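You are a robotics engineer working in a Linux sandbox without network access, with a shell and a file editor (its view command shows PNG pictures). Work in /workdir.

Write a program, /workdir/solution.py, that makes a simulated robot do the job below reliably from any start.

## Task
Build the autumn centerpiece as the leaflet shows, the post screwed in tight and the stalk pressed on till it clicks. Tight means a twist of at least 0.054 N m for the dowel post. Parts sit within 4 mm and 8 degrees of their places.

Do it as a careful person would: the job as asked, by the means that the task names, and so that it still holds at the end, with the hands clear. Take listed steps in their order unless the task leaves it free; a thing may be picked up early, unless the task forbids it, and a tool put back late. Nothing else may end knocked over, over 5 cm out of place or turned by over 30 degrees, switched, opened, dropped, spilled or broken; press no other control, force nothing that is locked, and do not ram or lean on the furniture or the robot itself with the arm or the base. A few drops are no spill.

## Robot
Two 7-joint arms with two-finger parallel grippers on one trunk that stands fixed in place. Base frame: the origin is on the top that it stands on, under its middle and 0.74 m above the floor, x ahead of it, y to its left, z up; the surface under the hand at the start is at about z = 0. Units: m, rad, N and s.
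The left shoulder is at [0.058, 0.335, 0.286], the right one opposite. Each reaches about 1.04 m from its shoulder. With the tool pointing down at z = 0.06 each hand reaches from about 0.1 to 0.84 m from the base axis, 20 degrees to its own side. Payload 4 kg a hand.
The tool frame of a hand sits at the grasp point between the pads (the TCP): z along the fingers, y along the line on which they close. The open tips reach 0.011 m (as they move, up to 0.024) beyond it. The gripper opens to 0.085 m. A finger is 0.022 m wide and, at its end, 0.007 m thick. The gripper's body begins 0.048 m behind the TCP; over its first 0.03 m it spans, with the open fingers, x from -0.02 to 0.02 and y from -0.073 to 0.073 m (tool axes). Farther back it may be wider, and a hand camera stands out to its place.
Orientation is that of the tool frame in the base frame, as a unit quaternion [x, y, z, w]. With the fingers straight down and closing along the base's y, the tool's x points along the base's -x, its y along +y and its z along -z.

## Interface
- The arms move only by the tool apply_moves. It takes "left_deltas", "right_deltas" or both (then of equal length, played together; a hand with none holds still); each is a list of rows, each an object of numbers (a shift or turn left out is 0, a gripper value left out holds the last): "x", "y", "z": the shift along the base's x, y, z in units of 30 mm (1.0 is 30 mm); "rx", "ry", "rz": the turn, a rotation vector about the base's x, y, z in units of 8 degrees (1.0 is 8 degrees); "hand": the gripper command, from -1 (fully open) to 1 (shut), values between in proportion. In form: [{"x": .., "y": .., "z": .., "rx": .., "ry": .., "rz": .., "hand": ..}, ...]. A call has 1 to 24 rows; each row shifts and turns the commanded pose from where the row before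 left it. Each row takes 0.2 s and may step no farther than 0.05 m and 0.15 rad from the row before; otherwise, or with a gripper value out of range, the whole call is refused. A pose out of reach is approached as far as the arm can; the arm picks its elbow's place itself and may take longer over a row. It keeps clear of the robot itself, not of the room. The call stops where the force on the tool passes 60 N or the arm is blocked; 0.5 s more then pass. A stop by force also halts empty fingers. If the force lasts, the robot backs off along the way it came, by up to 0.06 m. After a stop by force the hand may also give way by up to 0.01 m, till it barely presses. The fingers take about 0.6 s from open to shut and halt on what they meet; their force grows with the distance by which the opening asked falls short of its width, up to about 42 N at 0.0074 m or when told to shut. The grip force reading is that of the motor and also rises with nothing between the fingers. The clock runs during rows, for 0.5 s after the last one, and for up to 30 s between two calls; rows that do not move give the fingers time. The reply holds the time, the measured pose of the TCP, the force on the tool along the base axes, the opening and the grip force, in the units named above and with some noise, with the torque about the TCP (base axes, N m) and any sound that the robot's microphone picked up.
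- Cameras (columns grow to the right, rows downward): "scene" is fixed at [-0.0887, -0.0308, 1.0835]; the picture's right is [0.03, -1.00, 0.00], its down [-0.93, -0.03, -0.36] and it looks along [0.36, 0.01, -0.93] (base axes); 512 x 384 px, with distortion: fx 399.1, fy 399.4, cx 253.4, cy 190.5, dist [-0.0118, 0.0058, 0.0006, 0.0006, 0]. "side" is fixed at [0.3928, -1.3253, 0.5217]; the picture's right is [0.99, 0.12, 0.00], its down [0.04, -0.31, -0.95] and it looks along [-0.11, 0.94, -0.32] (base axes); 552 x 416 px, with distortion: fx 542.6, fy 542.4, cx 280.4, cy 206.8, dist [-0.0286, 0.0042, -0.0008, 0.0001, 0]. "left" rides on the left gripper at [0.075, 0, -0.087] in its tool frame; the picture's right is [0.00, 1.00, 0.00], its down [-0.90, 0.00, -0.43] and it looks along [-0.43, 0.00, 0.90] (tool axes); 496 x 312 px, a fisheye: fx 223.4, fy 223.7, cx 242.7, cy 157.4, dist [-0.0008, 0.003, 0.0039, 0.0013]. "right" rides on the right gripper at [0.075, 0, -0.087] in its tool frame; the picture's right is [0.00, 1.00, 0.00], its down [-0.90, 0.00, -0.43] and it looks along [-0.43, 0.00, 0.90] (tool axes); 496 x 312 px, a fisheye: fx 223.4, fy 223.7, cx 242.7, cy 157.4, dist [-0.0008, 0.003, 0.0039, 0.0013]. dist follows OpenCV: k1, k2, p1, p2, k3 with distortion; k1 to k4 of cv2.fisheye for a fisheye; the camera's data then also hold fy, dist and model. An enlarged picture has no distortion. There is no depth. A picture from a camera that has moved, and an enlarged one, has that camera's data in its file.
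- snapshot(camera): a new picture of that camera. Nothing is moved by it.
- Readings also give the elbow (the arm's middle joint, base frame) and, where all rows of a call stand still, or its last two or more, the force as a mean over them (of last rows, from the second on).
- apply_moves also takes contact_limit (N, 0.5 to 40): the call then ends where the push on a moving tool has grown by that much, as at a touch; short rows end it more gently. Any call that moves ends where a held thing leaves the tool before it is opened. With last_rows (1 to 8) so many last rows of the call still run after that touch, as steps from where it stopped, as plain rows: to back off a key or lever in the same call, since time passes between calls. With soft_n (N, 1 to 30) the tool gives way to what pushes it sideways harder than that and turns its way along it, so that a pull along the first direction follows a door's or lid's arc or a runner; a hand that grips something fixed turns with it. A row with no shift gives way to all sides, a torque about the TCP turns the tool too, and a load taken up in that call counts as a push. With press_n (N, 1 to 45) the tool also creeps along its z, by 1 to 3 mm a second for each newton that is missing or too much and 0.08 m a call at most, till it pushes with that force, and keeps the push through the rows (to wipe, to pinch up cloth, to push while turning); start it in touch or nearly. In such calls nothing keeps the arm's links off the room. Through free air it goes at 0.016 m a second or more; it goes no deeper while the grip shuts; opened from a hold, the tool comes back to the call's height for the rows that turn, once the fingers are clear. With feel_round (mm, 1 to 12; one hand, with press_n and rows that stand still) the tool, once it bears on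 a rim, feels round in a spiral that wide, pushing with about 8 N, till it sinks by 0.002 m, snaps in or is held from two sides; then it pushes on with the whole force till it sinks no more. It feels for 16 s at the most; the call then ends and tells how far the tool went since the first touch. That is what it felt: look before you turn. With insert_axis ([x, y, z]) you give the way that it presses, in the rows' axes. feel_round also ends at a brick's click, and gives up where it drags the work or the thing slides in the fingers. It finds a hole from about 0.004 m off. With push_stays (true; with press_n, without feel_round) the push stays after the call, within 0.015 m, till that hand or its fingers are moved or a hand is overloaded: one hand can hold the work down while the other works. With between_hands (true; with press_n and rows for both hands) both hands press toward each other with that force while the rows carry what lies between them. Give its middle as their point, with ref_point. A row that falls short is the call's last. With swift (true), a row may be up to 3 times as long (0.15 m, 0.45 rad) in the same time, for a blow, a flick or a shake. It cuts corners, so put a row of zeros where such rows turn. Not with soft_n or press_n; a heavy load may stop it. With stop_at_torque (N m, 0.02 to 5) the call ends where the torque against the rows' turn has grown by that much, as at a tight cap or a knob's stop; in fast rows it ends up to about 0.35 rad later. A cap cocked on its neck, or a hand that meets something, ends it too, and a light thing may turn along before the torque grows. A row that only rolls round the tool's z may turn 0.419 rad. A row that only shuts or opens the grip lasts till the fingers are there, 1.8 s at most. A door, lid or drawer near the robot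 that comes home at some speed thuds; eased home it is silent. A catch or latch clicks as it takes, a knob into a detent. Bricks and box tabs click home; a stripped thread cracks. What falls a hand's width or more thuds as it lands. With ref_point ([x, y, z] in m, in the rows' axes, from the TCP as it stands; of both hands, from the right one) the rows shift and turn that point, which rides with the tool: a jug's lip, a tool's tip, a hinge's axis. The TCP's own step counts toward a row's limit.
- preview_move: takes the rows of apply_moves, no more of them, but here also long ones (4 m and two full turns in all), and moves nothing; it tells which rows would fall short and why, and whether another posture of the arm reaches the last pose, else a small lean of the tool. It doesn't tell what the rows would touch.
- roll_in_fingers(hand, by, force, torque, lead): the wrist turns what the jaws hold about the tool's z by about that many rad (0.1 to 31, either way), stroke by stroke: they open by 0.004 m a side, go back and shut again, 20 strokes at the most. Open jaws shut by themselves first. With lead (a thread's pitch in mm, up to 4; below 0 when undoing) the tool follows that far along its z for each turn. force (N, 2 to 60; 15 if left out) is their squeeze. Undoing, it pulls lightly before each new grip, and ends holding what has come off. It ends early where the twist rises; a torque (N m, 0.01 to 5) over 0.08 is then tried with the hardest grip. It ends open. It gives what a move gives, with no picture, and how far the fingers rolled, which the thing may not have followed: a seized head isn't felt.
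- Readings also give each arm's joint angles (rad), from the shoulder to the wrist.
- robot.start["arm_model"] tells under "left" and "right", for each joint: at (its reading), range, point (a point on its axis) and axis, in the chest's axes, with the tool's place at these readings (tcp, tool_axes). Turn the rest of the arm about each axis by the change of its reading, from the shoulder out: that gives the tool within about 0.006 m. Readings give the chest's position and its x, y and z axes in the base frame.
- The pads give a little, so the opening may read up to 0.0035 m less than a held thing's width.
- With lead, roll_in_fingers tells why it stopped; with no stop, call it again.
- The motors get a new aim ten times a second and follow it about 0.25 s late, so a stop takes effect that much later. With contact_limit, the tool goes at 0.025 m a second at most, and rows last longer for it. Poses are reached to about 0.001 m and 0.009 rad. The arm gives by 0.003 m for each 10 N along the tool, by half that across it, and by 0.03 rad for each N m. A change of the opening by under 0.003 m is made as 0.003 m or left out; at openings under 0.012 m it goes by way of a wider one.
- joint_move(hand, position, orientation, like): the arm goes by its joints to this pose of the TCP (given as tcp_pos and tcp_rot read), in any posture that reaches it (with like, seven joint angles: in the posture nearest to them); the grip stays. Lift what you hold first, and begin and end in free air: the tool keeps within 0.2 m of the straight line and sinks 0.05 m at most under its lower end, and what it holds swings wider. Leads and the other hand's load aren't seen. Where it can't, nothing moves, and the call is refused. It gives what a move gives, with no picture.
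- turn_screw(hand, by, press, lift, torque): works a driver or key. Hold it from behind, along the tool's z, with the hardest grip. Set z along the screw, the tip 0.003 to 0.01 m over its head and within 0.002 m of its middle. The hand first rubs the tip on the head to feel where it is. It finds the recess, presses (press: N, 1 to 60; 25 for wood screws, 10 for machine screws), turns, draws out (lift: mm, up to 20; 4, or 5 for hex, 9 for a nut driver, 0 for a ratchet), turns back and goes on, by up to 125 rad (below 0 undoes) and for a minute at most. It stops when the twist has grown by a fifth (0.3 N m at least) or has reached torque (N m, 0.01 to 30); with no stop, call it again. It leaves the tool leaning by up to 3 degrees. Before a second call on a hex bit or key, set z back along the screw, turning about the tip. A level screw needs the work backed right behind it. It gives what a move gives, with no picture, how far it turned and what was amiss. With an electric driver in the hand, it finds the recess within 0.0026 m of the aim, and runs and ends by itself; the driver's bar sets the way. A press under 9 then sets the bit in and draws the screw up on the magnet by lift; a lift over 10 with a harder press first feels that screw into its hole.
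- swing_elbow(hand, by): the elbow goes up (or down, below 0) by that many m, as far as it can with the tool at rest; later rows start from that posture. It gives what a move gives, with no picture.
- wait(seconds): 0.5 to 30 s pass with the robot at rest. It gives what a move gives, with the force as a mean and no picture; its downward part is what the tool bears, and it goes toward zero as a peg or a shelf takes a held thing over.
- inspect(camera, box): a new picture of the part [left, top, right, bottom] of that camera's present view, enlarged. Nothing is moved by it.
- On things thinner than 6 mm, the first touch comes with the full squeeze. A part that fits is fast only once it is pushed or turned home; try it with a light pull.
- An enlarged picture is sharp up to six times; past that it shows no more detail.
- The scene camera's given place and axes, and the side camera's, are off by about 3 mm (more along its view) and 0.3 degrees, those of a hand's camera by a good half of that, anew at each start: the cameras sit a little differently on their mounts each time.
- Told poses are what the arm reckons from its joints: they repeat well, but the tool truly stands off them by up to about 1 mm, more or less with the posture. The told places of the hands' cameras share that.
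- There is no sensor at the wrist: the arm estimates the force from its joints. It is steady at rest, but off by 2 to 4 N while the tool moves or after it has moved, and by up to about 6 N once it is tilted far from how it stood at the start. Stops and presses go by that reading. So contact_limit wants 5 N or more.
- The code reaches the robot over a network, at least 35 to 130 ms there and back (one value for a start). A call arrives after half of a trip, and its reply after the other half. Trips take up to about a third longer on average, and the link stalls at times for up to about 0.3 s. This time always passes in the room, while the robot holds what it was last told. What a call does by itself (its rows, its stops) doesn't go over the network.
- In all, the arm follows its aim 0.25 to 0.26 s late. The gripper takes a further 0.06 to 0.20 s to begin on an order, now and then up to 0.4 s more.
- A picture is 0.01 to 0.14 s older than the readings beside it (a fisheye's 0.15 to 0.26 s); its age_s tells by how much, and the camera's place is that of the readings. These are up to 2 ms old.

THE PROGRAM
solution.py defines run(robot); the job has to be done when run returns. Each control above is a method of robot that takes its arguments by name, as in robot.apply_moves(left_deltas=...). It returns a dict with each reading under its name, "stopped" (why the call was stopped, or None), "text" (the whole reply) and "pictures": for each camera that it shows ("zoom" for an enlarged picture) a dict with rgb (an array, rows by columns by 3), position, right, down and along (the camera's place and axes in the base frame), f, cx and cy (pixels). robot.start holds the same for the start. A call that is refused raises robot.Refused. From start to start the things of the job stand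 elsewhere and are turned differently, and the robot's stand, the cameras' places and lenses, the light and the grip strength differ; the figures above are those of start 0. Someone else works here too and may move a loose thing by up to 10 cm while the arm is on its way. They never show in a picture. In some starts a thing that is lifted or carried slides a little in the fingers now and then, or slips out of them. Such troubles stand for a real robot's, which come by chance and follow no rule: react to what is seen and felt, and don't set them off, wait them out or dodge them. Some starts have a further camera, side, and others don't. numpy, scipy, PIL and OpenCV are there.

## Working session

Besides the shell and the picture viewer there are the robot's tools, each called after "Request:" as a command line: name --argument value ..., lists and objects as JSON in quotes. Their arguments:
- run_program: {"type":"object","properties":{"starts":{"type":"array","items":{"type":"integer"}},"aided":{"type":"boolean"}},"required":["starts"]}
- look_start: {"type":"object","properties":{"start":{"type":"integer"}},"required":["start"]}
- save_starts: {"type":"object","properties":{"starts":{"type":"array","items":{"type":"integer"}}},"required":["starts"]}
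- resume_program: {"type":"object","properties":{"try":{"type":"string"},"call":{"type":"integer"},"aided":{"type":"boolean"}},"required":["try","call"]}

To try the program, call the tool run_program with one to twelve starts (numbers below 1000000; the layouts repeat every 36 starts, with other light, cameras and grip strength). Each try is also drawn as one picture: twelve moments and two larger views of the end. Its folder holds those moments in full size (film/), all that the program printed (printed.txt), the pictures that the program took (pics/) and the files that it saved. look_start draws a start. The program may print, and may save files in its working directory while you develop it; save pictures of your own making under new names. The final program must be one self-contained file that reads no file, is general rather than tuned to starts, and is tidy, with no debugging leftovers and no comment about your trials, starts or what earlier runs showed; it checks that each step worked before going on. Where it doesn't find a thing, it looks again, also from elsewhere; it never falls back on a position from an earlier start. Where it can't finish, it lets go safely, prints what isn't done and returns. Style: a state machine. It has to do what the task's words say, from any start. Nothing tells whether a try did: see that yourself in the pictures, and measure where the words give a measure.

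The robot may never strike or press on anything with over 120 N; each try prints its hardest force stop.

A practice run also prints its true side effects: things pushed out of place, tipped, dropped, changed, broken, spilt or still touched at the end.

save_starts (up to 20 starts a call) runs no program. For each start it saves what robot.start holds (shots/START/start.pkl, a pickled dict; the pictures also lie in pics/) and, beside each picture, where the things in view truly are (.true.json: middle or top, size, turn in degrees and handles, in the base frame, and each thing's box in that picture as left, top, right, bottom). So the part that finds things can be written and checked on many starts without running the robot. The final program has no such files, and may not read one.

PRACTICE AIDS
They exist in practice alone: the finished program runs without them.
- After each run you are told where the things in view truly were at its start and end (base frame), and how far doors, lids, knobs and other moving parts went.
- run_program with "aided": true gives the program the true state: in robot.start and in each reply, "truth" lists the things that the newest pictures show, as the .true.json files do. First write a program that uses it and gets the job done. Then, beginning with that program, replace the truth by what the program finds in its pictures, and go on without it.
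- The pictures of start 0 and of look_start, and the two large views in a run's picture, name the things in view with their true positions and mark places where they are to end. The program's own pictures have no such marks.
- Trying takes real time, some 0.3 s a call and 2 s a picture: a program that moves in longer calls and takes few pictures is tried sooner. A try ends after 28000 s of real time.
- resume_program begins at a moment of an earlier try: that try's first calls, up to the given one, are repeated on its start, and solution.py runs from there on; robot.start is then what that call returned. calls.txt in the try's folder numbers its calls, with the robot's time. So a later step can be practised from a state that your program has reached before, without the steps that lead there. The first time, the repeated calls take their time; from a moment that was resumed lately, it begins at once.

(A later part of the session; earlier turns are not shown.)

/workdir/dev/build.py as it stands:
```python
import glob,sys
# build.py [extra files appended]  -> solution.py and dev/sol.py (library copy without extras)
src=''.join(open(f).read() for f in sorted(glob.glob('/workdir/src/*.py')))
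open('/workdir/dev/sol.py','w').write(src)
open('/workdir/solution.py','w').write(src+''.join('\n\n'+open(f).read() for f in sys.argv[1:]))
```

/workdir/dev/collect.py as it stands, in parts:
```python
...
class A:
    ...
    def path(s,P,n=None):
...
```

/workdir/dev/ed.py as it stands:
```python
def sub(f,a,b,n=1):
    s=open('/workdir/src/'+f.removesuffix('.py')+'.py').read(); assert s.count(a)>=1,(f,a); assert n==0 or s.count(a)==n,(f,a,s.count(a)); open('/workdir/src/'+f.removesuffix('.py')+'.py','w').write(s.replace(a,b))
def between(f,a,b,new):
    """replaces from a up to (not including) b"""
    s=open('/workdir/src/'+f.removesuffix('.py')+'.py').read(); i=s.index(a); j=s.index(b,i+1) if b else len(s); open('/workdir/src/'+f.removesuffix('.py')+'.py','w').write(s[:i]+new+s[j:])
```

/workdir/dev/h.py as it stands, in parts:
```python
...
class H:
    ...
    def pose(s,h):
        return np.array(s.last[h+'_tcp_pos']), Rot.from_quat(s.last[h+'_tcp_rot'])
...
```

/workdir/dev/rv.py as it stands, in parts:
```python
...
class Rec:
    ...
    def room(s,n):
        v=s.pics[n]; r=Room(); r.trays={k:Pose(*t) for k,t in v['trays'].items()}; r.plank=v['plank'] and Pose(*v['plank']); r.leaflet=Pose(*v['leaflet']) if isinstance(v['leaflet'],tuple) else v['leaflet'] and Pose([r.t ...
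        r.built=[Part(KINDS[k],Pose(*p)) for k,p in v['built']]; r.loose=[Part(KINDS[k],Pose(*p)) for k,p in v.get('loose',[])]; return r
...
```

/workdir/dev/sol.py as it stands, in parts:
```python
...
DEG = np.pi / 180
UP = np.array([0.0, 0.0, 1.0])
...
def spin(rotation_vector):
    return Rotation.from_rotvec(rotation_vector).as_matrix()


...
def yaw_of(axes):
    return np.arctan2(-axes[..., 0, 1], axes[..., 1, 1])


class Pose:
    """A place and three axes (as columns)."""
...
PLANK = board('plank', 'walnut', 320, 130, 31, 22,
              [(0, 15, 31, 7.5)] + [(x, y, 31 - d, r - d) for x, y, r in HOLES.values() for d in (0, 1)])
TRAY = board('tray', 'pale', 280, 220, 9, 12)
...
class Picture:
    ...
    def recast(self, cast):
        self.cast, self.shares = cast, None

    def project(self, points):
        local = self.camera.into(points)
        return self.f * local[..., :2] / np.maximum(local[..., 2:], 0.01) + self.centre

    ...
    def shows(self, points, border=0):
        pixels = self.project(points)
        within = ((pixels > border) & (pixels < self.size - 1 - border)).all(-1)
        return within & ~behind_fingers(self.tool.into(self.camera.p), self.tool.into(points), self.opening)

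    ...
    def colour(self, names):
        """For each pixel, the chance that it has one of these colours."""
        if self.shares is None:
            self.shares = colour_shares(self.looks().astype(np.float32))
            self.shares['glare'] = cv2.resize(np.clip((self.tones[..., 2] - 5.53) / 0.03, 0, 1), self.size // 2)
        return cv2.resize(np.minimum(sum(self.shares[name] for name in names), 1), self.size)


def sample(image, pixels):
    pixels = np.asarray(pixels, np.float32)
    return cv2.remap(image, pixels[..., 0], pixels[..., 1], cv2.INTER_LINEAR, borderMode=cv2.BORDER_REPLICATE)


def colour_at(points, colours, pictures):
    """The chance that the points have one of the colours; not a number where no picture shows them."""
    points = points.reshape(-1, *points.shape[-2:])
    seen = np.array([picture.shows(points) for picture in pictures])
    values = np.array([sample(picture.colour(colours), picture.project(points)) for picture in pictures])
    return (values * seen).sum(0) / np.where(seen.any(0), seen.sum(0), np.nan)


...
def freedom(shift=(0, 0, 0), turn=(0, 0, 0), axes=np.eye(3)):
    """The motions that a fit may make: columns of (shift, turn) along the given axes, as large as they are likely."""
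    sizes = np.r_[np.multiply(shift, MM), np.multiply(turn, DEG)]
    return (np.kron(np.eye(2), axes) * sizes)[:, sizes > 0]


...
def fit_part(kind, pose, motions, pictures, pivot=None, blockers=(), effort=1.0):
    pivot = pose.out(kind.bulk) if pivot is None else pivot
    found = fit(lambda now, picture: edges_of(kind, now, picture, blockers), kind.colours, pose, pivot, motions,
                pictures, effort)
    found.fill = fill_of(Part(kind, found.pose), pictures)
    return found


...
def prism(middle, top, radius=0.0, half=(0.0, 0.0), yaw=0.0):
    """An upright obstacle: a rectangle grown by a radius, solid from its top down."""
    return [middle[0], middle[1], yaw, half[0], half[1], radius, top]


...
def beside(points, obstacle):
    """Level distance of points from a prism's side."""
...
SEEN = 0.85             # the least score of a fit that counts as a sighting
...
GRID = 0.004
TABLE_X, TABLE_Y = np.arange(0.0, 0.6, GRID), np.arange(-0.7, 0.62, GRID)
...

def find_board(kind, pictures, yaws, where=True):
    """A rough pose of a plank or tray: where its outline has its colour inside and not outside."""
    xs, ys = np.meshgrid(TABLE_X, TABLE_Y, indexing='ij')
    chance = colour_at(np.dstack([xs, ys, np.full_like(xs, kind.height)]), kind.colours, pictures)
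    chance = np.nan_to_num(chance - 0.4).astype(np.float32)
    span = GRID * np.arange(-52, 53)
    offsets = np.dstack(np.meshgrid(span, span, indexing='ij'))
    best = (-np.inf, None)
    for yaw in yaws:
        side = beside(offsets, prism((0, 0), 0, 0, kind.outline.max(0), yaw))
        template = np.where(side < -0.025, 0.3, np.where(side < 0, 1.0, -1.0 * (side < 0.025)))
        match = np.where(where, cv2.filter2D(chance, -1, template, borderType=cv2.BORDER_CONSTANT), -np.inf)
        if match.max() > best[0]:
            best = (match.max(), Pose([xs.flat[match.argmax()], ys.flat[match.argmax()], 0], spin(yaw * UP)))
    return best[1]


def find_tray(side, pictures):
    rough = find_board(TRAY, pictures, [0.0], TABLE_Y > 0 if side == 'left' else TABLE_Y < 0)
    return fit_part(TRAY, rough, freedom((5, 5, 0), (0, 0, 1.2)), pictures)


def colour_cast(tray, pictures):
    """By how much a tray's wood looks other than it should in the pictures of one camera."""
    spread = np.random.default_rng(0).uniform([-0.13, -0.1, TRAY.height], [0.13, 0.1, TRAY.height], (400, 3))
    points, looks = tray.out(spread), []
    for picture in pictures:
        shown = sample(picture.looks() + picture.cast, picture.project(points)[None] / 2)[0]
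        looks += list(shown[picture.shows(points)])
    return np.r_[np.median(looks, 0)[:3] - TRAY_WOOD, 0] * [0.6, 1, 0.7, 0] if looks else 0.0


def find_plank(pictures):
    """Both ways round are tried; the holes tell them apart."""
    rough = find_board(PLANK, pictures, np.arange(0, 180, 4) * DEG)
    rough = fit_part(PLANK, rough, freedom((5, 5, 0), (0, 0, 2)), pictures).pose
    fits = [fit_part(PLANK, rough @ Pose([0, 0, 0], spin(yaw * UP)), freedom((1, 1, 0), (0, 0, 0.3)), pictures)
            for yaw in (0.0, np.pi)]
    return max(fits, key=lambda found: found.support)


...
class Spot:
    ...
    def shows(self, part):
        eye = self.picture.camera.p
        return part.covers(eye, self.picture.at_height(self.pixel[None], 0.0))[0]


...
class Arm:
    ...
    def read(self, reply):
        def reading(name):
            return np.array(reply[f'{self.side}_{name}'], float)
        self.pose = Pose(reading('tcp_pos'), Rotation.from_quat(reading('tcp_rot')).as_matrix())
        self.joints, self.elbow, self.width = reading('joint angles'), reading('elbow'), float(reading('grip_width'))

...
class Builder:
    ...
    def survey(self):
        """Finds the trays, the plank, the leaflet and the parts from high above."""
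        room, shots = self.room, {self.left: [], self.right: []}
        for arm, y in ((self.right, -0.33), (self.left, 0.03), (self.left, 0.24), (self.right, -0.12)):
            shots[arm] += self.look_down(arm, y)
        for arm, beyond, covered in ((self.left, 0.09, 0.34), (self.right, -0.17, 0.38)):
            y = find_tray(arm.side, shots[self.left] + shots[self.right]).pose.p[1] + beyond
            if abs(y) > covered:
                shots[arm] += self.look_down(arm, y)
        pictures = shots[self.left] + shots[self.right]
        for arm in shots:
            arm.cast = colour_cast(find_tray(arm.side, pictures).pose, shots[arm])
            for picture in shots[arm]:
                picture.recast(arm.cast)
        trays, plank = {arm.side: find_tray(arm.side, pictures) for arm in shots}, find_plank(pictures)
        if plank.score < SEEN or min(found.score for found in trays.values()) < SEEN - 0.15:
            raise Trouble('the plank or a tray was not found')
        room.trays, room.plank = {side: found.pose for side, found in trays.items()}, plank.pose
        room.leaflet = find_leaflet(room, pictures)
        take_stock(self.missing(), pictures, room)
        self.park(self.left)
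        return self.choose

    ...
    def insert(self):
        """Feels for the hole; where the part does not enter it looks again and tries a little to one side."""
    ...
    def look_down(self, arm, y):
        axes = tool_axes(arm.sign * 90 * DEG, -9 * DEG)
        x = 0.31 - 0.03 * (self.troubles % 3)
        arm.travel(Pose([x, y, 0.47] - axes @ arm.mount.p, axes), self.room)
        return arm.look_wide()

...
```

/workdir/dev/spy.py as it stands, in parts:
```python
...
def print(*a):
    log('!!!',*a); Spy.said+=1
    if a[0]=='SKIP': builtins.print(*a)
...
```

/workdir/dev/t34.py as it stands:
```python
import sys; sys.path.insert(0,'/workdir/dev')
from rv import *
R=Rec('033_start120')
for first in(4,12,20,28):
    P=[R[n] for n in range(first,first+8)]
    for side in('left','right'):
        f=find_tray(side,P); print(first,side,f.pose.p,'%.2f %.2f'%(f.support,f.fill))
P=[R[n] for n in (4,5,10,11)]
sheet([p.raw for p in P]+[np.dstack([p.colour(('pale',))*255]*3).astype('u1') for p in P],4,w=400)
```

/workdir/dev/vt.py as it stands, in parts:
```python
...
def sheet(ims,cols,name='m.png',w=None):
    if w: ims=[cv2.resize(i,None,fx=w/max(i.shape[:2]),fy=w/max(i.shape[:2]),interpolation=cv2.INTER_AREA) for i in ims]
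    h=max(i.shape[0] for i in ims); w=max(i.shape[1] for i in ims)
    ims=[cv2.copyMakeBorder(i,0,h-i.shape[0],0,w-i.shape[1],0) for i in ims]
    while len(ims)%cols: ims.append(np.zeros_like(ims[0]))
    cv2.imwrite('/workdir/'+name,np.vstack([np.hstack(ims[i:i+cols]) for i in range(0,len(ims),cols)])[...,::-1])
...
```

View /workdir/m.png

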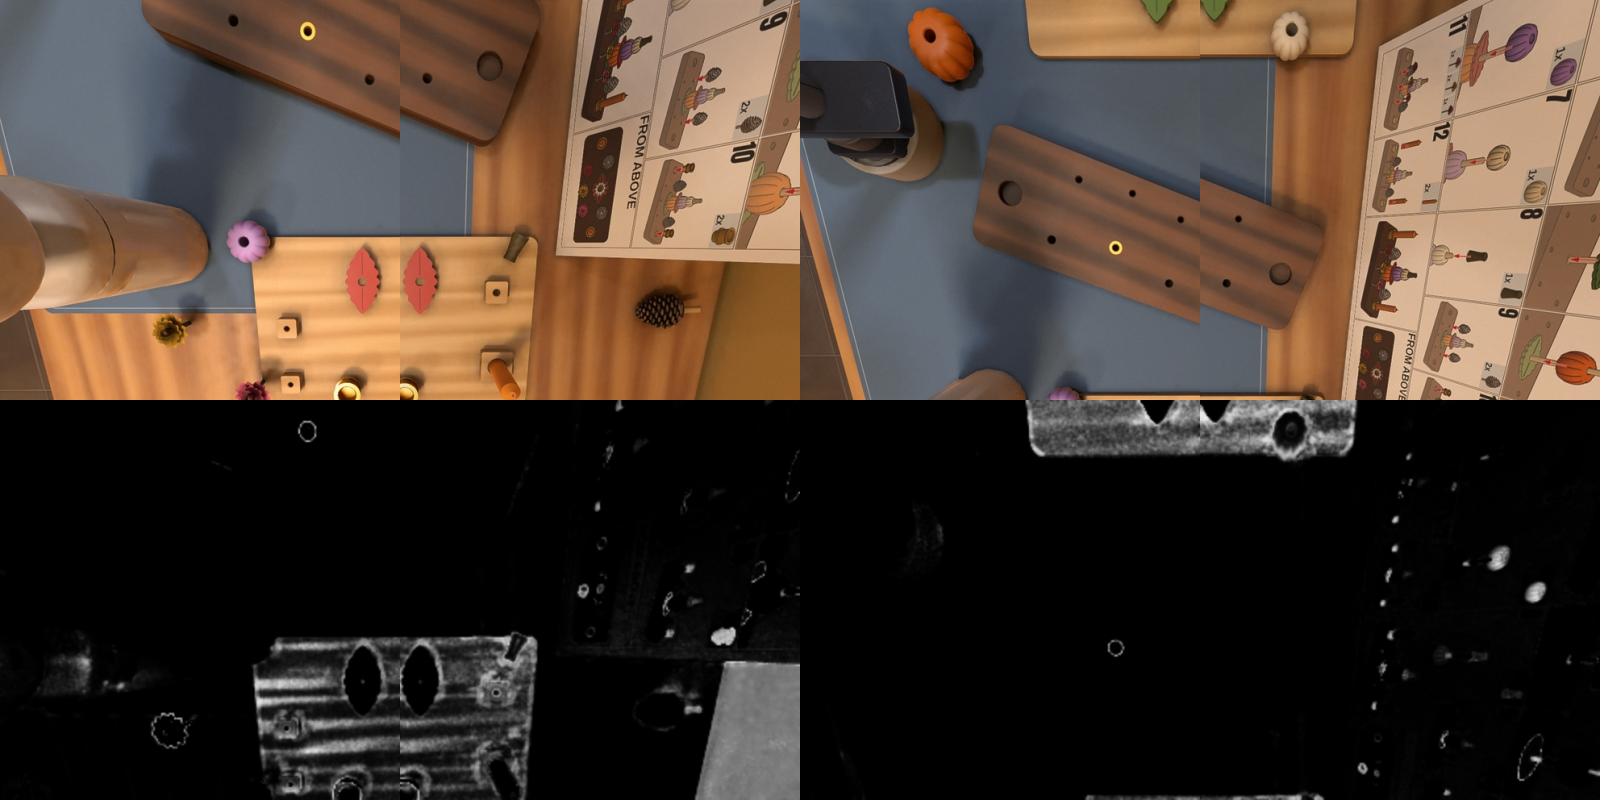

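```bash
cd /workdir/dev && python3 - <<'E'
from ed import *
sub('d2_find', '''def find_board(kind, pictures, yaws, where=True):
    """A rough pose of a plank or tray: where its outline has its colour inside and not outside."""
''', '''def board_guess(kind, pictures, yaws, where, boost):
    """A rough pose of a plank or tray: where its outline has its colour inside and not outside."""
''')
sub('d2_find', "    chance = np.nan_to_num(chance - 0.4).astype(np.float32)\n", "    chance = np.nan_to_num(np.minimum(boost * chance, 1) - 0.4).astype(np.float32)\n")
between('d2_find', "def find_tray(", "def colour_cast(", '''def find_board(kind, pictures, yaws, where=True):
    """Its wood may look off colour in the room's light, so ever fainter likenesses are tried."""
    fits = []
    for boost in (1, 4, 30, 300):
        guess = board_guess(kind, pictures, yaws, where, boost)
        fits.append(fit_part(kind, guess, freedom((5, 5, 0), (0, 0, 1.2 if kind is TRAY else 2)), pictures))
        if fits[-1].score > SEEN:
            break
    return max(fits, key=lambda found: found.score)


def find_tray(side, pictures):
    return find_board(TRAY, pictures, [0.0], TABLE_Y > 0 if side == 'left' else TABLE_Y < 0)


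''')
sub('d2_find', """    rough = find_board(PLANK, pictures, np.arange(0, 180, 4) * DEG)
    rough = fit_part(PLANK, rough, freedom((5, 5, 0), (0, 0, 2)), pictures).pose
""", """    rough = find_board(PLANK, pictures, np.arange(0, 180, 4) * DEG).pose
""")
sub('g_job', """            y = find_tray(arm.side, shots[self.left] + shots[self.right]).pose.p[1] + beyond
            if abs(y) > covered:
                shots[arm] += self.look_down(arm, y)
""", """            y = find_tray(arm.side, shots[self.left] + shots[self.right]).pose.p[1] + beyond
            if abs(y) > covered or self.troubles:
                shots[arm] += self.look_down(arm, np.clip(y, -0.66, 0.54))
""")
E
cd /workdir; python3 dev/build.py > /dev/null; python3 dev/t34.py; cat dev/osurvey.py | head -40; ls -d runs/0{28,29,30,31,32,33}_* | wc -l
```

```text
4 left [0.3  0.18 0.  ] 0.75 0.76
4 right [ 0.3  -0.43  0.  ] 0.66 0.20
12 left [0.3  0.18 0.  ] 0.75 0.73
12 right [ 0.3  -0.43  0.  ] 0.60 0.20
20 left [0.3  0.18 0.  ] 0.74 0.72
20 right [ 0.3  -0.43  0.  ] 0.60 0.20
28 left [0.3  0.18 0.  ] 0.74 0.74
28 right [ 0.3  -0.43 -0.  ] 0.65 0.21
# offline survey on recorded pictures
import sys; sys.path.insert(0,'/workdir/dev')
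from rv import *
for r in sys.argv[1:]:
    R=Rec(r); t0=time.time()
    sv=[n for n,v in R.pics.items() if v['state']=='survey']
    first=[sv[0]]
    for n in sv[1:]:
        if len(first)>=8 and np.linalg.norm(R.pics[n]['tool'][0][1]-R.pics[sv[0]]['tool'][0][1])<0.005 and R.pics[n]['side']=='right': break
        first.append(n)
    P=[R[n] for n in first]; T=[t for p in P for t in p.v['truth'] or []]
    for p in P: p.recast(0.0)
    for s in('left','right'):
        own=[p for p in P if p.v['side']==s]; c=colour_cast(find_tray(s,P).pose,own)
        for p in own: p.recast(c)
    trays={s:find_tray(s,P) for s in('left','right')}; plank=find_plank(P)
    room=Room({s:f.pose for s,f in trays.items()},plank.pose); room.leaflet=find_leaflet(room,P)
    take_stock([s.kind for s in STEPS],P,room); out=[]
    for p in room.loose:
        m=p.pose.out([0,0,0.054 if p.kind is CANDLE else p.kind.height/2]); c=[t for t in T if NAMES.get(t['name']) is p.kind]; tilt=np.degrees(np.arccos(np.clip(p.pose.axis[2],-1,1)))
        if not c: out.append('%s at %s tilt %.0f'%(p.kind.name,np.round(m*1000),tilt)); continue
        t=min(c,key=lambda t:np.linalg.norm(m-t['centre'])); e=np.linalg.norm(m-t['centre'])*1000
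        if e>7 or (abs(tilt-t['tilt'])>12 and 'pumpkin' not in p.kind.name): out.append('%s off %.0f tilt %.0f/%d'%(p.kind.name,e,tilt,t['tilt']))
    k=[s.kind for s in STEPS]
    for p in room.loose: k.remove(p.kind)
    print(r,len(P),'boards',' '.join('%.2f'%f.score for f in(plank,*trays.values())),'leaflet',np.round((room.leaflet.p-room.trays['left'].p)*1000),'%.1f'%(yaw_of(room.leaflet.axes)/DEG),out,'MISSING',[x.name for x in k],'%.0fs'%(time.time()-t0),flush=True)
48
```

```bash
cd /workdir && python3 - <<'E'
s=open('dev/osurvey.py').read()
s=s.replace("for r in sys.argv[1:]:\n    R=Rec(r); t0=time.time()","""G=dict(warm=(1.07,1,0.9),cold=(0.93,1,1.1),green=(0.97,1.03,0.97),pink=(1.03,0.97,1.03),bright=(1.2,1.2,1.2),dark=(0.75,0.75,0.75),none=(1,1,1))
for a in sys.argv[1:]:
    r,g=a.split(':'); R=Rec(r); t0=time.time()
    for v in R.pics.values():
        if v['state']=='survey': v['png']=cv2.imencode('.bmp',np.clip(cv2.imdecode(v['png'],1)*np.array(G[g]),0,255).astype('u1'))[1]""")
s=s.replace("print(r,len(P)","print(a,len(P)").replace("'leaflet',np.round((room.leaflet.p-room.trays['left'].p)*1000),'%.1f'%(yaw_of(room.leaflet.axes)/DEG),","'dy %.0f'%((room.trays['left'].p-room.trays['right'].p)[1]*1000),").replace("out.append('%s at %s tilt %.0f'%(p.kind.name,np.round(m*1000),tilt)); continue","continue")
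open('dev/osurvey2.py','w').write(s)
E
export OMP_NUM_THREADS=1 OPENBLAS_NUM_THREADS=1
A=""; i=0; gs=(warm cold green pink bright dark); for d in runs/032_* runs/033_*; do A="$A $(basename $d):${gs[$((i%6))]}"; i=$((i+1)); done
B="033_start120:none 033_start120:warm 033_start120:bright 033_start120:pink"; i=0; for d in runs/028_* runs/031_*; do B="$B $(basename $d):${gs[$((i%2))]}"; i=$((i+1)); done
(timeout 560 python3 dev/osurvey2.py $A > /tmp/a.txt 2>&1 &  timeout 560 python3 dev/osurvey2.py $B > /tmp/b.txt 2>&1; wait); cat /tmp/a.txt /tmp/b.txt | cut -c1-200
```

```text
032_start108:warm 12 boards 1.36 1.16 1.44 dy 607 [] MISSING [] 32s
032_start109:cold 10 boards 1.54 1.09 1.16 dy 608 [] MISSING [] 29s
032_start110:green 12 boards 0.85 0.57 1.07 dy 780 ['candle off 12 tilt 1/0'] MISSING ['post', 'cream pumpkin', 'cone', 'cone'] 64s
032_start111:pink 10 boards 1.58 1.04 1.17 dy 609 [] MISSING [] 36s
032_start112:bright 12 boards 1.65 1.23 1.31 dy 610 [] MISSING [] 38s
032_start113:dark 10 boards 1.69 1.15 1.40 dy 610 [] MISSING ['holder'] 35s
032_start114:warm 12 boards 1.53 1.05 1.36 dy 607 [] MISSING [] 37s
032_start115:cold 10 boards 1.57 1.27 1.21 dy 609 ['orange pumpkin off 13 tilt 40/0'] MISSING [] 20s
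032_start116:green 10 boards 1.32 1.16 1.22 dy 609 [] MISSING ['holder'] 27s
032_start117:pink 10 boards 1.65 1.06 1.57 dy 607 [] MISSING [] 31s
032_start118:bright 10 boards 1.54 1.02 1.31 dy 610 [] MISSING [] 28s
032_start95:dark 10 boards 1.68 1.01 1.23 dy 609 [] MISSING ['holder'] 24s
033_start111:warm 10 boards 1.60 1.07 1.17 dy 609 [] MISSING [] 28s
033_start119:cold 12 boards 1.48 1.02 1.37 dy 608 [] MISSING [] 29s
033_start120:green 8 boards 1.64 1.26 1.21 dy 607 ['cone off 4 tilt 66/108'] MISSING ['holder'] 32s
033_start121:pink 12 boards 1.64 1.15 1.27 dy 602 [] MISSING [] 38s
033_start122:bright 12 boards 1.43 1.08 1.19 dy 606 [] MISSING [] 30s
033_start120:none 8 boards 1.64 1.25 1.22 dy 608 ['cone off 22 tilt 1/108', 'holder off 7 tilt 61/0'] MISSING [] 23s
033_start120:warm 8 boards 1.62 1.25 1.12 dy 607 ['cone off 17 tilt 35/0', 'cone off 22 tilt 1/108'] MISSING ['holder'] 24s
033_start120:bright 8 boards 1.65 1.24 1.11 dy 608 ['cone off 22 tilt 1/108'] MISSING ['holder'] 27s
033_start120:pink 8 boards 1.21 1.26 1.18 dy 607 ['cone off 5 tilt 64/108'] MISSING ['holder'] 26s
028_start58:warm 10 boards 1.68 1.16 1.46 dy 608 ['orange pumpkin off 14 tilt 41/0'] MISSING [] 29s
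028_start59:cold 10 boards 1.29 0.97 1.26 dy 609 [] MISSING ['holder'] 29s
028_start72:warm 12 boards 1.54 1.14 1.41 dy 608 [] MISSING [] 34s
028_start73:cold 10 boards 1.31 1.07 1.21 dy 609 ['candle off 26 tilt 0/0'] MISSING [] 37s
028_start74:warm 12 boards 1.62 1.09 1.20 dy 608 [] MISSING [] 38s
028_start75:cold 10 boards 1.62 0.96 1.16 dy 609 [] MISSING [] 18s
028_start76:warm 12 boards 1.61 1.04 1.27 dy 609 ['orange pumpkin off 12 tilt 39/0'] MISSING ['holder'] 29s
028_start77:cold 10 boards 1.35 0.61 1.24 dy 609 ['orange pumpkin off 9 tilt 25/0', 'cone off 11 tilt 0/0', 'red dahlia off 9 tilt 0/0'] MISSING ['post', 'holder'] 44s
028_start78:warm 12 boards 1.36 1.02 1.30 dy 609 [] MISSING [] 39s
028_start79:cold 10 boards 1.50 1.13 1.27 dy 610 [] MISSING [] 28s
028_start80:warm 10 boards 1.61 1.11 1.35 dy 609 [] MISSING [] 28s
028_start81:cold 10 boards 1.64 1.04 1.58 dy 609 [] MISSING [] 30s
031_start87:warm 10 boards 1.44 0.98 1.27 dy 605 [] MISSING [] 31s
031_start88:cold 12 boards 1.63 0.90 1.21 dy 608 [] MISSING [] 31s
```

```bash
cd /workdir && cat > dev/t35.py <<'E'
import sys; sys.path.insert(0,'/workdir/dev')
from rv import *
ims=[]
for r,g in(('032_start110',(0.97,1.03,0.97)),('028_start77',(0.93,1,1.1))):
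    R=Rec(r); sv=[n for n,v in R.pics.items() if v['state']=='survey']
    for n in sv: v=R.pics[n]; v['png']=cv2.imencode('.bmp',np.clip(cv2.imdecode(v['png'],1)*np.array(g),0,255).astype('u1'))[1]
    P=[R[n] for n in sv]
    for p in P: p.recast(0.0)
    for side in('left','right'):
        for b in(1,4,30,300):
            gs=board_guess(TRAY,P,[0.0],TABLE_Y>0 if side=='left' else TABLE_Y<0,b); f=fit_part(TRAY,gs,freedom((5,5,0),(0,0,1.2)),P); print(r,side,b,gs.p,f.pose.p,'%.2f %.2f'%(f.support,f.fill))
        own=[p for p in P if p.v['side']==side]; print('cast',colour_cast(find_tray(side,P).pose,own))
    Q=[R[sv[4]],R[sv[5]]]; ims+=[p.raw for p in Q]+[np.dstack([p.colour(('pale',))*255]*3).astype('u1') for p in Q]
sheet(ims,4,w=400)
E
python3 dev/t35.py
```

```text
032_start110 left 1 [0.14 0.51 0.  ] [0.13 0.51 0.  ] 0.08 0.80
032_start110 left 4 [0.14 0.51 0.  ] [0.13 0.51 0.  ] 0.08 0.80
032_start110 left 30 [0.14 0.51 0.  ] [0.13 0.51 0.  ] 0.08 0.80
032_start110 left 300 [0.14 0.51 0.  ] [0.13 0.51 0.  ] 0.08 0.80
cast [ 0.   -0.03 -0.24  0.  ]
032_start110 right 1 [ 0.13 -0.5   0.  ] [ 0.12 -0.5   0.  ] 0.24 0.82
032_start110 right 4 [ 0.14 -0.51  0.  ] [ 0.15 -0.5   0.  ] 0.24 0.88
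032_start110 right 30 [ 0.14 -0.52  0.  ] [ 0.15 -0.51  0.  ] 0.17 0.87
032_start110 right 300 [ 0.14 -0.52  0.  ] [ 0.15 -0.51  0.  ] 0.17 0.87
cast [ 0.05 -0.02 -0.17  0.  ]
028_start77 left 1 [0.51 0.23 0.  ] [0.5  0.23 0.  ] 0.24 0.53
028_start77 left 4 [0.45 0.31 0.  ] [0.44 0.31 0.  ] 0.18 0.36
028_start77 left 30 [0.46 0.31 0.  ] [0.47 0.31 0.  ] 0.14 0.50
028_start77 left 300 [0.46 0.32 0.  ] [0.47 0.31 0.  ] 0.13 0.57
cast [ 0.01  0.   -0.25  0.  ]
028_start77 right 1 [ 0.36 -0.38  0.  ] [ 0.35 -0.38  0.  ] 0.80 0.69
028_start77 right 4 [ 0.36 -0.38  0.  ] [ 0.35 -0.38  0.  ] 0.80 0.69
028_start77 right 30 [ 0.35 -0.38  0.  ] [ 0.35 -0.38  0.  ] 0.81 0.69
028_start77 right 300 [ 0.46 -0.59  0.  ] [ 0.46 -0.6   0.  ] 0.20 0.20
cast [-0.05 -0.04  0.05  0.  ]
```

View /workdir/m.png

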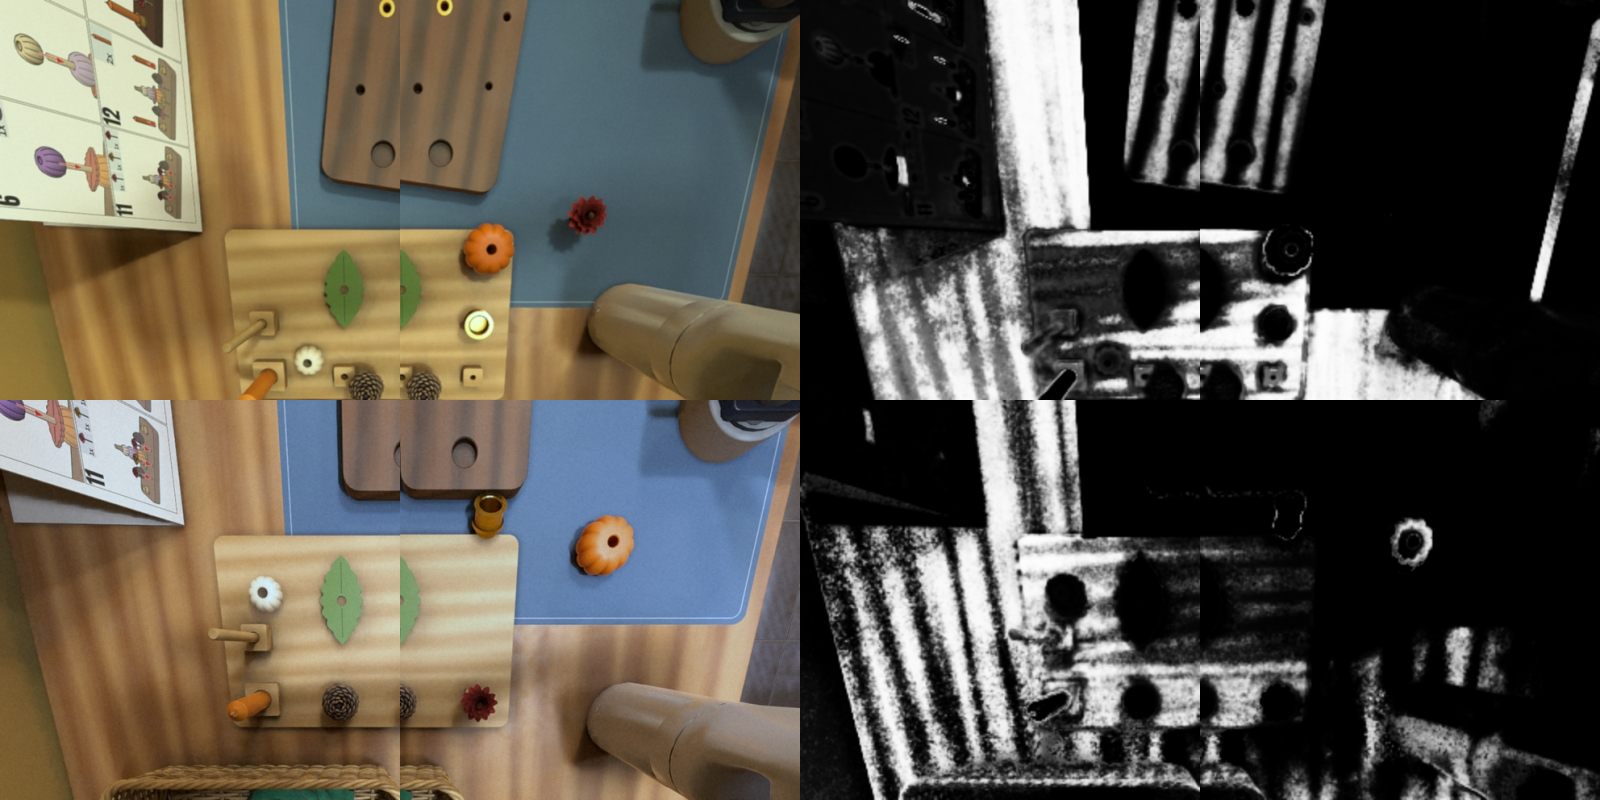

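```bash
cd /workdir/dev && python3 - <<'E'
from ed import *
between('d2_find', "def board_guess(", "def find_tray(", '''def bearings(image):
    """Two maps that tell which way an image's edges run, as a vector at twice their angle; faint ones count less."""
    dx, dy = np.gradient(image, axis=(0, 1))
    return np.array([dx * dx - dy * dy, 2 * dx * dy]).sum(3) / ((dx * dx + dy * dy).sum(2) + 0.04 ** 2)


def board_colour(kind, points, pictures):
    """Maps of the table, and what they show at a distance from a board's side: its colour inside and not outside."""
    maps = [np.nan_to_num(colour_at(points, kind.colours, pictures) - 0.4)]
    return maps, lambda side: [np.where(side < -0.025, 0.3, np.where(side < 0, 1.0, -1.0 * (side < 0.025)))]


def board_outline(kind, points, pictures):
    """The same for its outline alone, as the room's light may tinge its colour."""
    seen = np.array([ndimage.binary_erosion(picture.shows(points)) for picture in pictures])
    maps = [bearings(sample(cv2.GaussianBlur(picture.tones, (0, 0), 2), picture.project(points))) * shown
            for picture, shown in zip(pictures, seen)]
    return sum(maps) / np.maximum(seen.sum(0), 1), lambda side: bearings(np.tanh(side / GRID)[..., None] / 8)


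def find_board(kind, pictures, yaws, where=True):
    """A fit of a plank or tray, from the place where the table's maps match it best."""
    points = np.dstack(np.broadcast_arrays(TABLE_X[:, None], TABLE_Y, kind.height))
    offsets, fits = GRID * np.dstack(np.mgrid[-52:53, -52:53]), []
    for cue in (board_colour, board_outline):
        maps, expected = cue(kind, points, pictures)
        sides = (beside(offsets, prism((0, 0), 0, 0, kind.outline.max(0), yaw)) for yaw in yaws)
        match = np.array([sum(cv2.filter2D(np.float32(one), -1, template, borderType=cv2.BORDER_CONSTANT)
                              for one, template in zip(maps, expected(side))) for side in sides])
        turn, row, column = np.unravel_index(np.where(where, match, -np.inf).argmax(), match.shape)
        guess = Pose([TABLE_X[row], TABLE_Y[column], 0], spin(yaws[turn] * UP))
        fits.append(fit_part(kind, guess, freedom((5, 5, 0), (0, 0, 1.2 if kind is TRAY else 2)), pictures))
    return max(fits, key=lambda found: found.support)


''')
E
cd /workdir; awk 'length>120' src/*.py; python3 dev/build.py > /dev/null; cat > dev/t36.py <<'E'
import sys; sys.path.insert(0,'/workdir/dev')
from rv import *
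import sol
G=dict(warm=(1.07,1,0.9),cold=(0.93,1,1.1),green=(0.97,1.03,0.97),pink=(1.03,0.97,1.03),bright=(1.2,1.2,1.2),dark=(0.75,0.75,0.75),none=(1,1,1))
FF=[]; _f=sol.fit_part
def fp(*a,**k): f=_f(*a,**k); FF.append(f); return f
sol.fit_part=fp
for a in sys.argv[1:]:
    r,g=a.split(':'); R=Rec(r); t0=time.time(); sv=[n for n,v in R.pics.items() if v['state']=='survey'][:8]
    for n in sv: v=R.pics[n]; v['png']=cv2.imencode('.bmp',np.clip(cv2.imdecode(v['png'],1)*np.array(G[g]),0,255).astype('u1'))[1]
    P=[R[n] for n in sv]; room=R.room([n for n,v in R.pics.items() if v['state']=='locate'][0]); out=a
    for p in P: p.recast(0.0)
    for side in('left','right','plank'):
        FF.clear(); best=sol.find_tray(side,P) if side!='plank' else sol.find_board(PLANK,P,np.arange(0,180,4)*DEG); t=room.trays.get(side,room.plank)
        out+=' | '+' '.join('%s%3.0f:%.2f'%('*' if f is best else ' ',np.linalg.norm(f.pose.p-t.p)*1000,f.support) for f in FF)
    print(out,'%.0fs'%(time.time()-t0),flush=True)
E
export OMP_NUM_THREADS=1 OPENBLAS_NUM_THREADS=1
A="028_start77:cold"; i=0; gs=(warm cold green pink bright dark); for d in runs/032_* runs/033_*; do A="$A $(basename $d):${gs[$((i%6))]}"; i=$((i+1)); done
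B="033_start120:none 033_start120:warm"; i=0; for d in runs/028_* runs/031_*; do B="$B $(basename $d):${gs[$((1+i%2))]}"; i=$((i+1)); done
(timeout 560 python3 dev/t36.py $A > /tmp/a.txt 2>&1 &  timeout 560 python3 dev/t36.py $B > /tmp/b.txt 2>&1; wait); cat /tmp/a.txt /tmp/b.txt | sed 's/_start/s/' | cut -c1-200
```

```text
028s77:cold |  155:0.24 *  0:0.56 |    0:0.74 *  0:0.74 |    0:0.49 *  0:0.49 5s
032s108:warm |  329:0.00 *  0:0.65 | *  0:0.99    0:0.99 | *  0:0.78    0:0.78 4s
032s109:cold | *  0:0.55    0:0.55 | *  0:0.58    0:0.57 | *  0:0.93    0:0.93 6s
032s110:green |  208:0.14 *  1:0.57 |  257:0.09 *  0:0.58 |  476:0.17 *  0:0.40 5s
032s111:pink |  371:0.00 *  0:0.60 |  320:0.00 *  0:0.59 |    0:1.02 *  0:1.02 5s
032s112:bright | *  0:0.84    0:0.84 | *  0:0.90    0:0.90 | *  0:0.77    0:0.77 4s
032s113:dark |    0:0.74 *  0:0.74 |    0:0.88 *  1:0.88 | *  0:0.62    0:0.62 5s
032s114:warm | *  0:0.88    0:0.88 | *  0:0.79    0:0.79 | *  0:0.98    0:0.98 6s
032s115:cold | *  1:0.82  388:0.26 | *  0:0.62    0:0.62 | *  0:0.45    0:0.45 5s
032s116:green |   66:0.50 *  0:0.71 |  162:0.10 *  0:0.64 |  528:0.02 *  0:0.40 4s
032s117:pink |  463:0.00 *  0:0.52 |  180:0.04 *  0:0.79 | *  0:1.02    0:1.02 5s
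032s118:bright |    0:0.73 *  0:0.74 |    0:0.90 *  0:0.91 | *  0:0.97    0:0.97 5s
032s95:dark | *  0:0.66    0:0.66 | *  0:0.81    0:0.81 | *  0:0.72    0:0.72 4s
033s111:warm |    0:0.86 *  0:0.86 | *  0:0.81    0:0.80 | *  0:1.01    0:1.01 5s
033s119:cold |    0:0.61 *  1:0.62 |    0:0.70 *  0:0.70 | *  0:0.41    0:0.41 6s
033s120:green |   82:0.41 *  0:0.63 | *  0:0.76  221:0.29 |  496:0.20 *  0:0.95 6s
033s121:pink |  238:0.38 *  1:0.56 |    0:0.62 *  0:0.62 | *  0:1.01    0:1.01 5s
033s122:bright | *  1:0.77    1:0.77 | *  0:0.74    0:0.74 | *  0:0.83    0:0.83 5s
033s123:dark | *  0:0.67    0:0.67 | *  0:0.84    0:0.84 | *  0:0.69    0:0.69 6s
033s124:warm | *  1:0.77  221:0.19 | *  1:0.73    1:0.73 | *  0:0.60    0:0.60 6s
033s125:cold | *  0:0.65    0:0.65 |    0:0.69 *  0:0.69 | *  0:0.98    0:0.98 5s
033s120:none | *  0:0.75    0:0.75 |  241:0.00 *221:0.27 | *  0:1.09    0:1.09 5s
033s120:warm | *  0:0.78    0:0.78 |  241:-0.00 *221:0.28 |    0:1.06 *  0:1.07 5s
028s58:cold | *  0:0.68    0:0.67 | *  0:0.94    0:0.94 | *  0:0.47    0:0.47 5s
028s59:green |  280:0.17 *  0:0.62 | *  1:0.83    1:0.83 | *  0:0.36    0:0.36 5s
028s72:cold |    0:0.78 *  0:0.79 |    0:0.83 *  0:0.84 | *  0:0.94    0:0.94 5s
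028s73:green |  161:0.28 *  0:0.67 |   78:0.41 *  1:0.62 |  629:0.27 *  0:0.61 5s
028s74:cold | *  1:0.71    1:0.70 | *  0:0.81    0:0.81 | *  0:0.58    0:0.58 5s
028s75:green |  229:0.21 *  0:0.69 |    0:0.67 *  0:0.67 |  590:0.44 *  0:0.90 4s
028s76:cold | *  0:0.73    0:0.73 |    0:0.80 *  0:0.81 | *  0:0.63    0:0.63 5s
028s77:green |  229:0.17 *  0:0.59 |  227:0.08 *  0:0.61 |  520:0.02 *  0:0.39 5s
028s78:cold | *  1:0.76    1:0.76 | *  0:0.85    0:0.85 | *  0:0.81    0:0.81 5s
028s79:green | *  1:0.88  389:0.31 |  241:0.26 *  0:0.62 |  393:0.11 *  0:0.34 5s
028s80:cold |    0:0.75 *  0:0.77 |    0:0.70 *  0:0.70 |    0:0.56 *  0:0.57 5s
028s81:green |  162:0.05 *  0:0.68 | *  1:0.97    1:0.97 |  403:0.27 *  0:0.91 5s
031s87:cold | *  0:0.53    0:0.53 |    0:0.70 *  0:0.71 | *  0:0.50    0:0.50 6s
031s88:green |   65:0.46 *  1:0.61 |  255:0.07 *  0:0.66 | *490:0.47    0:0.39 5s
031s91:cold |  105:0.16 *  1:0.45 | *  0:0.78    0:0.77 | *  0:0.94    0:0.94 6s
031s92:green |  136:0.10 *  1:0.69 |   84:0.39 *  0:0.79 | *  0:0.42    0:0.42 6s
031s93:cold | *  0:0.74    0:0.74 | *  0:0.84  239:0.12 | *  0:0.83    0:0.83 5s
031s94:green |  226:0.15 *  0:0.66 |   82:0.48 *  1:0.90 |  671:0.27 *  0:0.36 5s
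```

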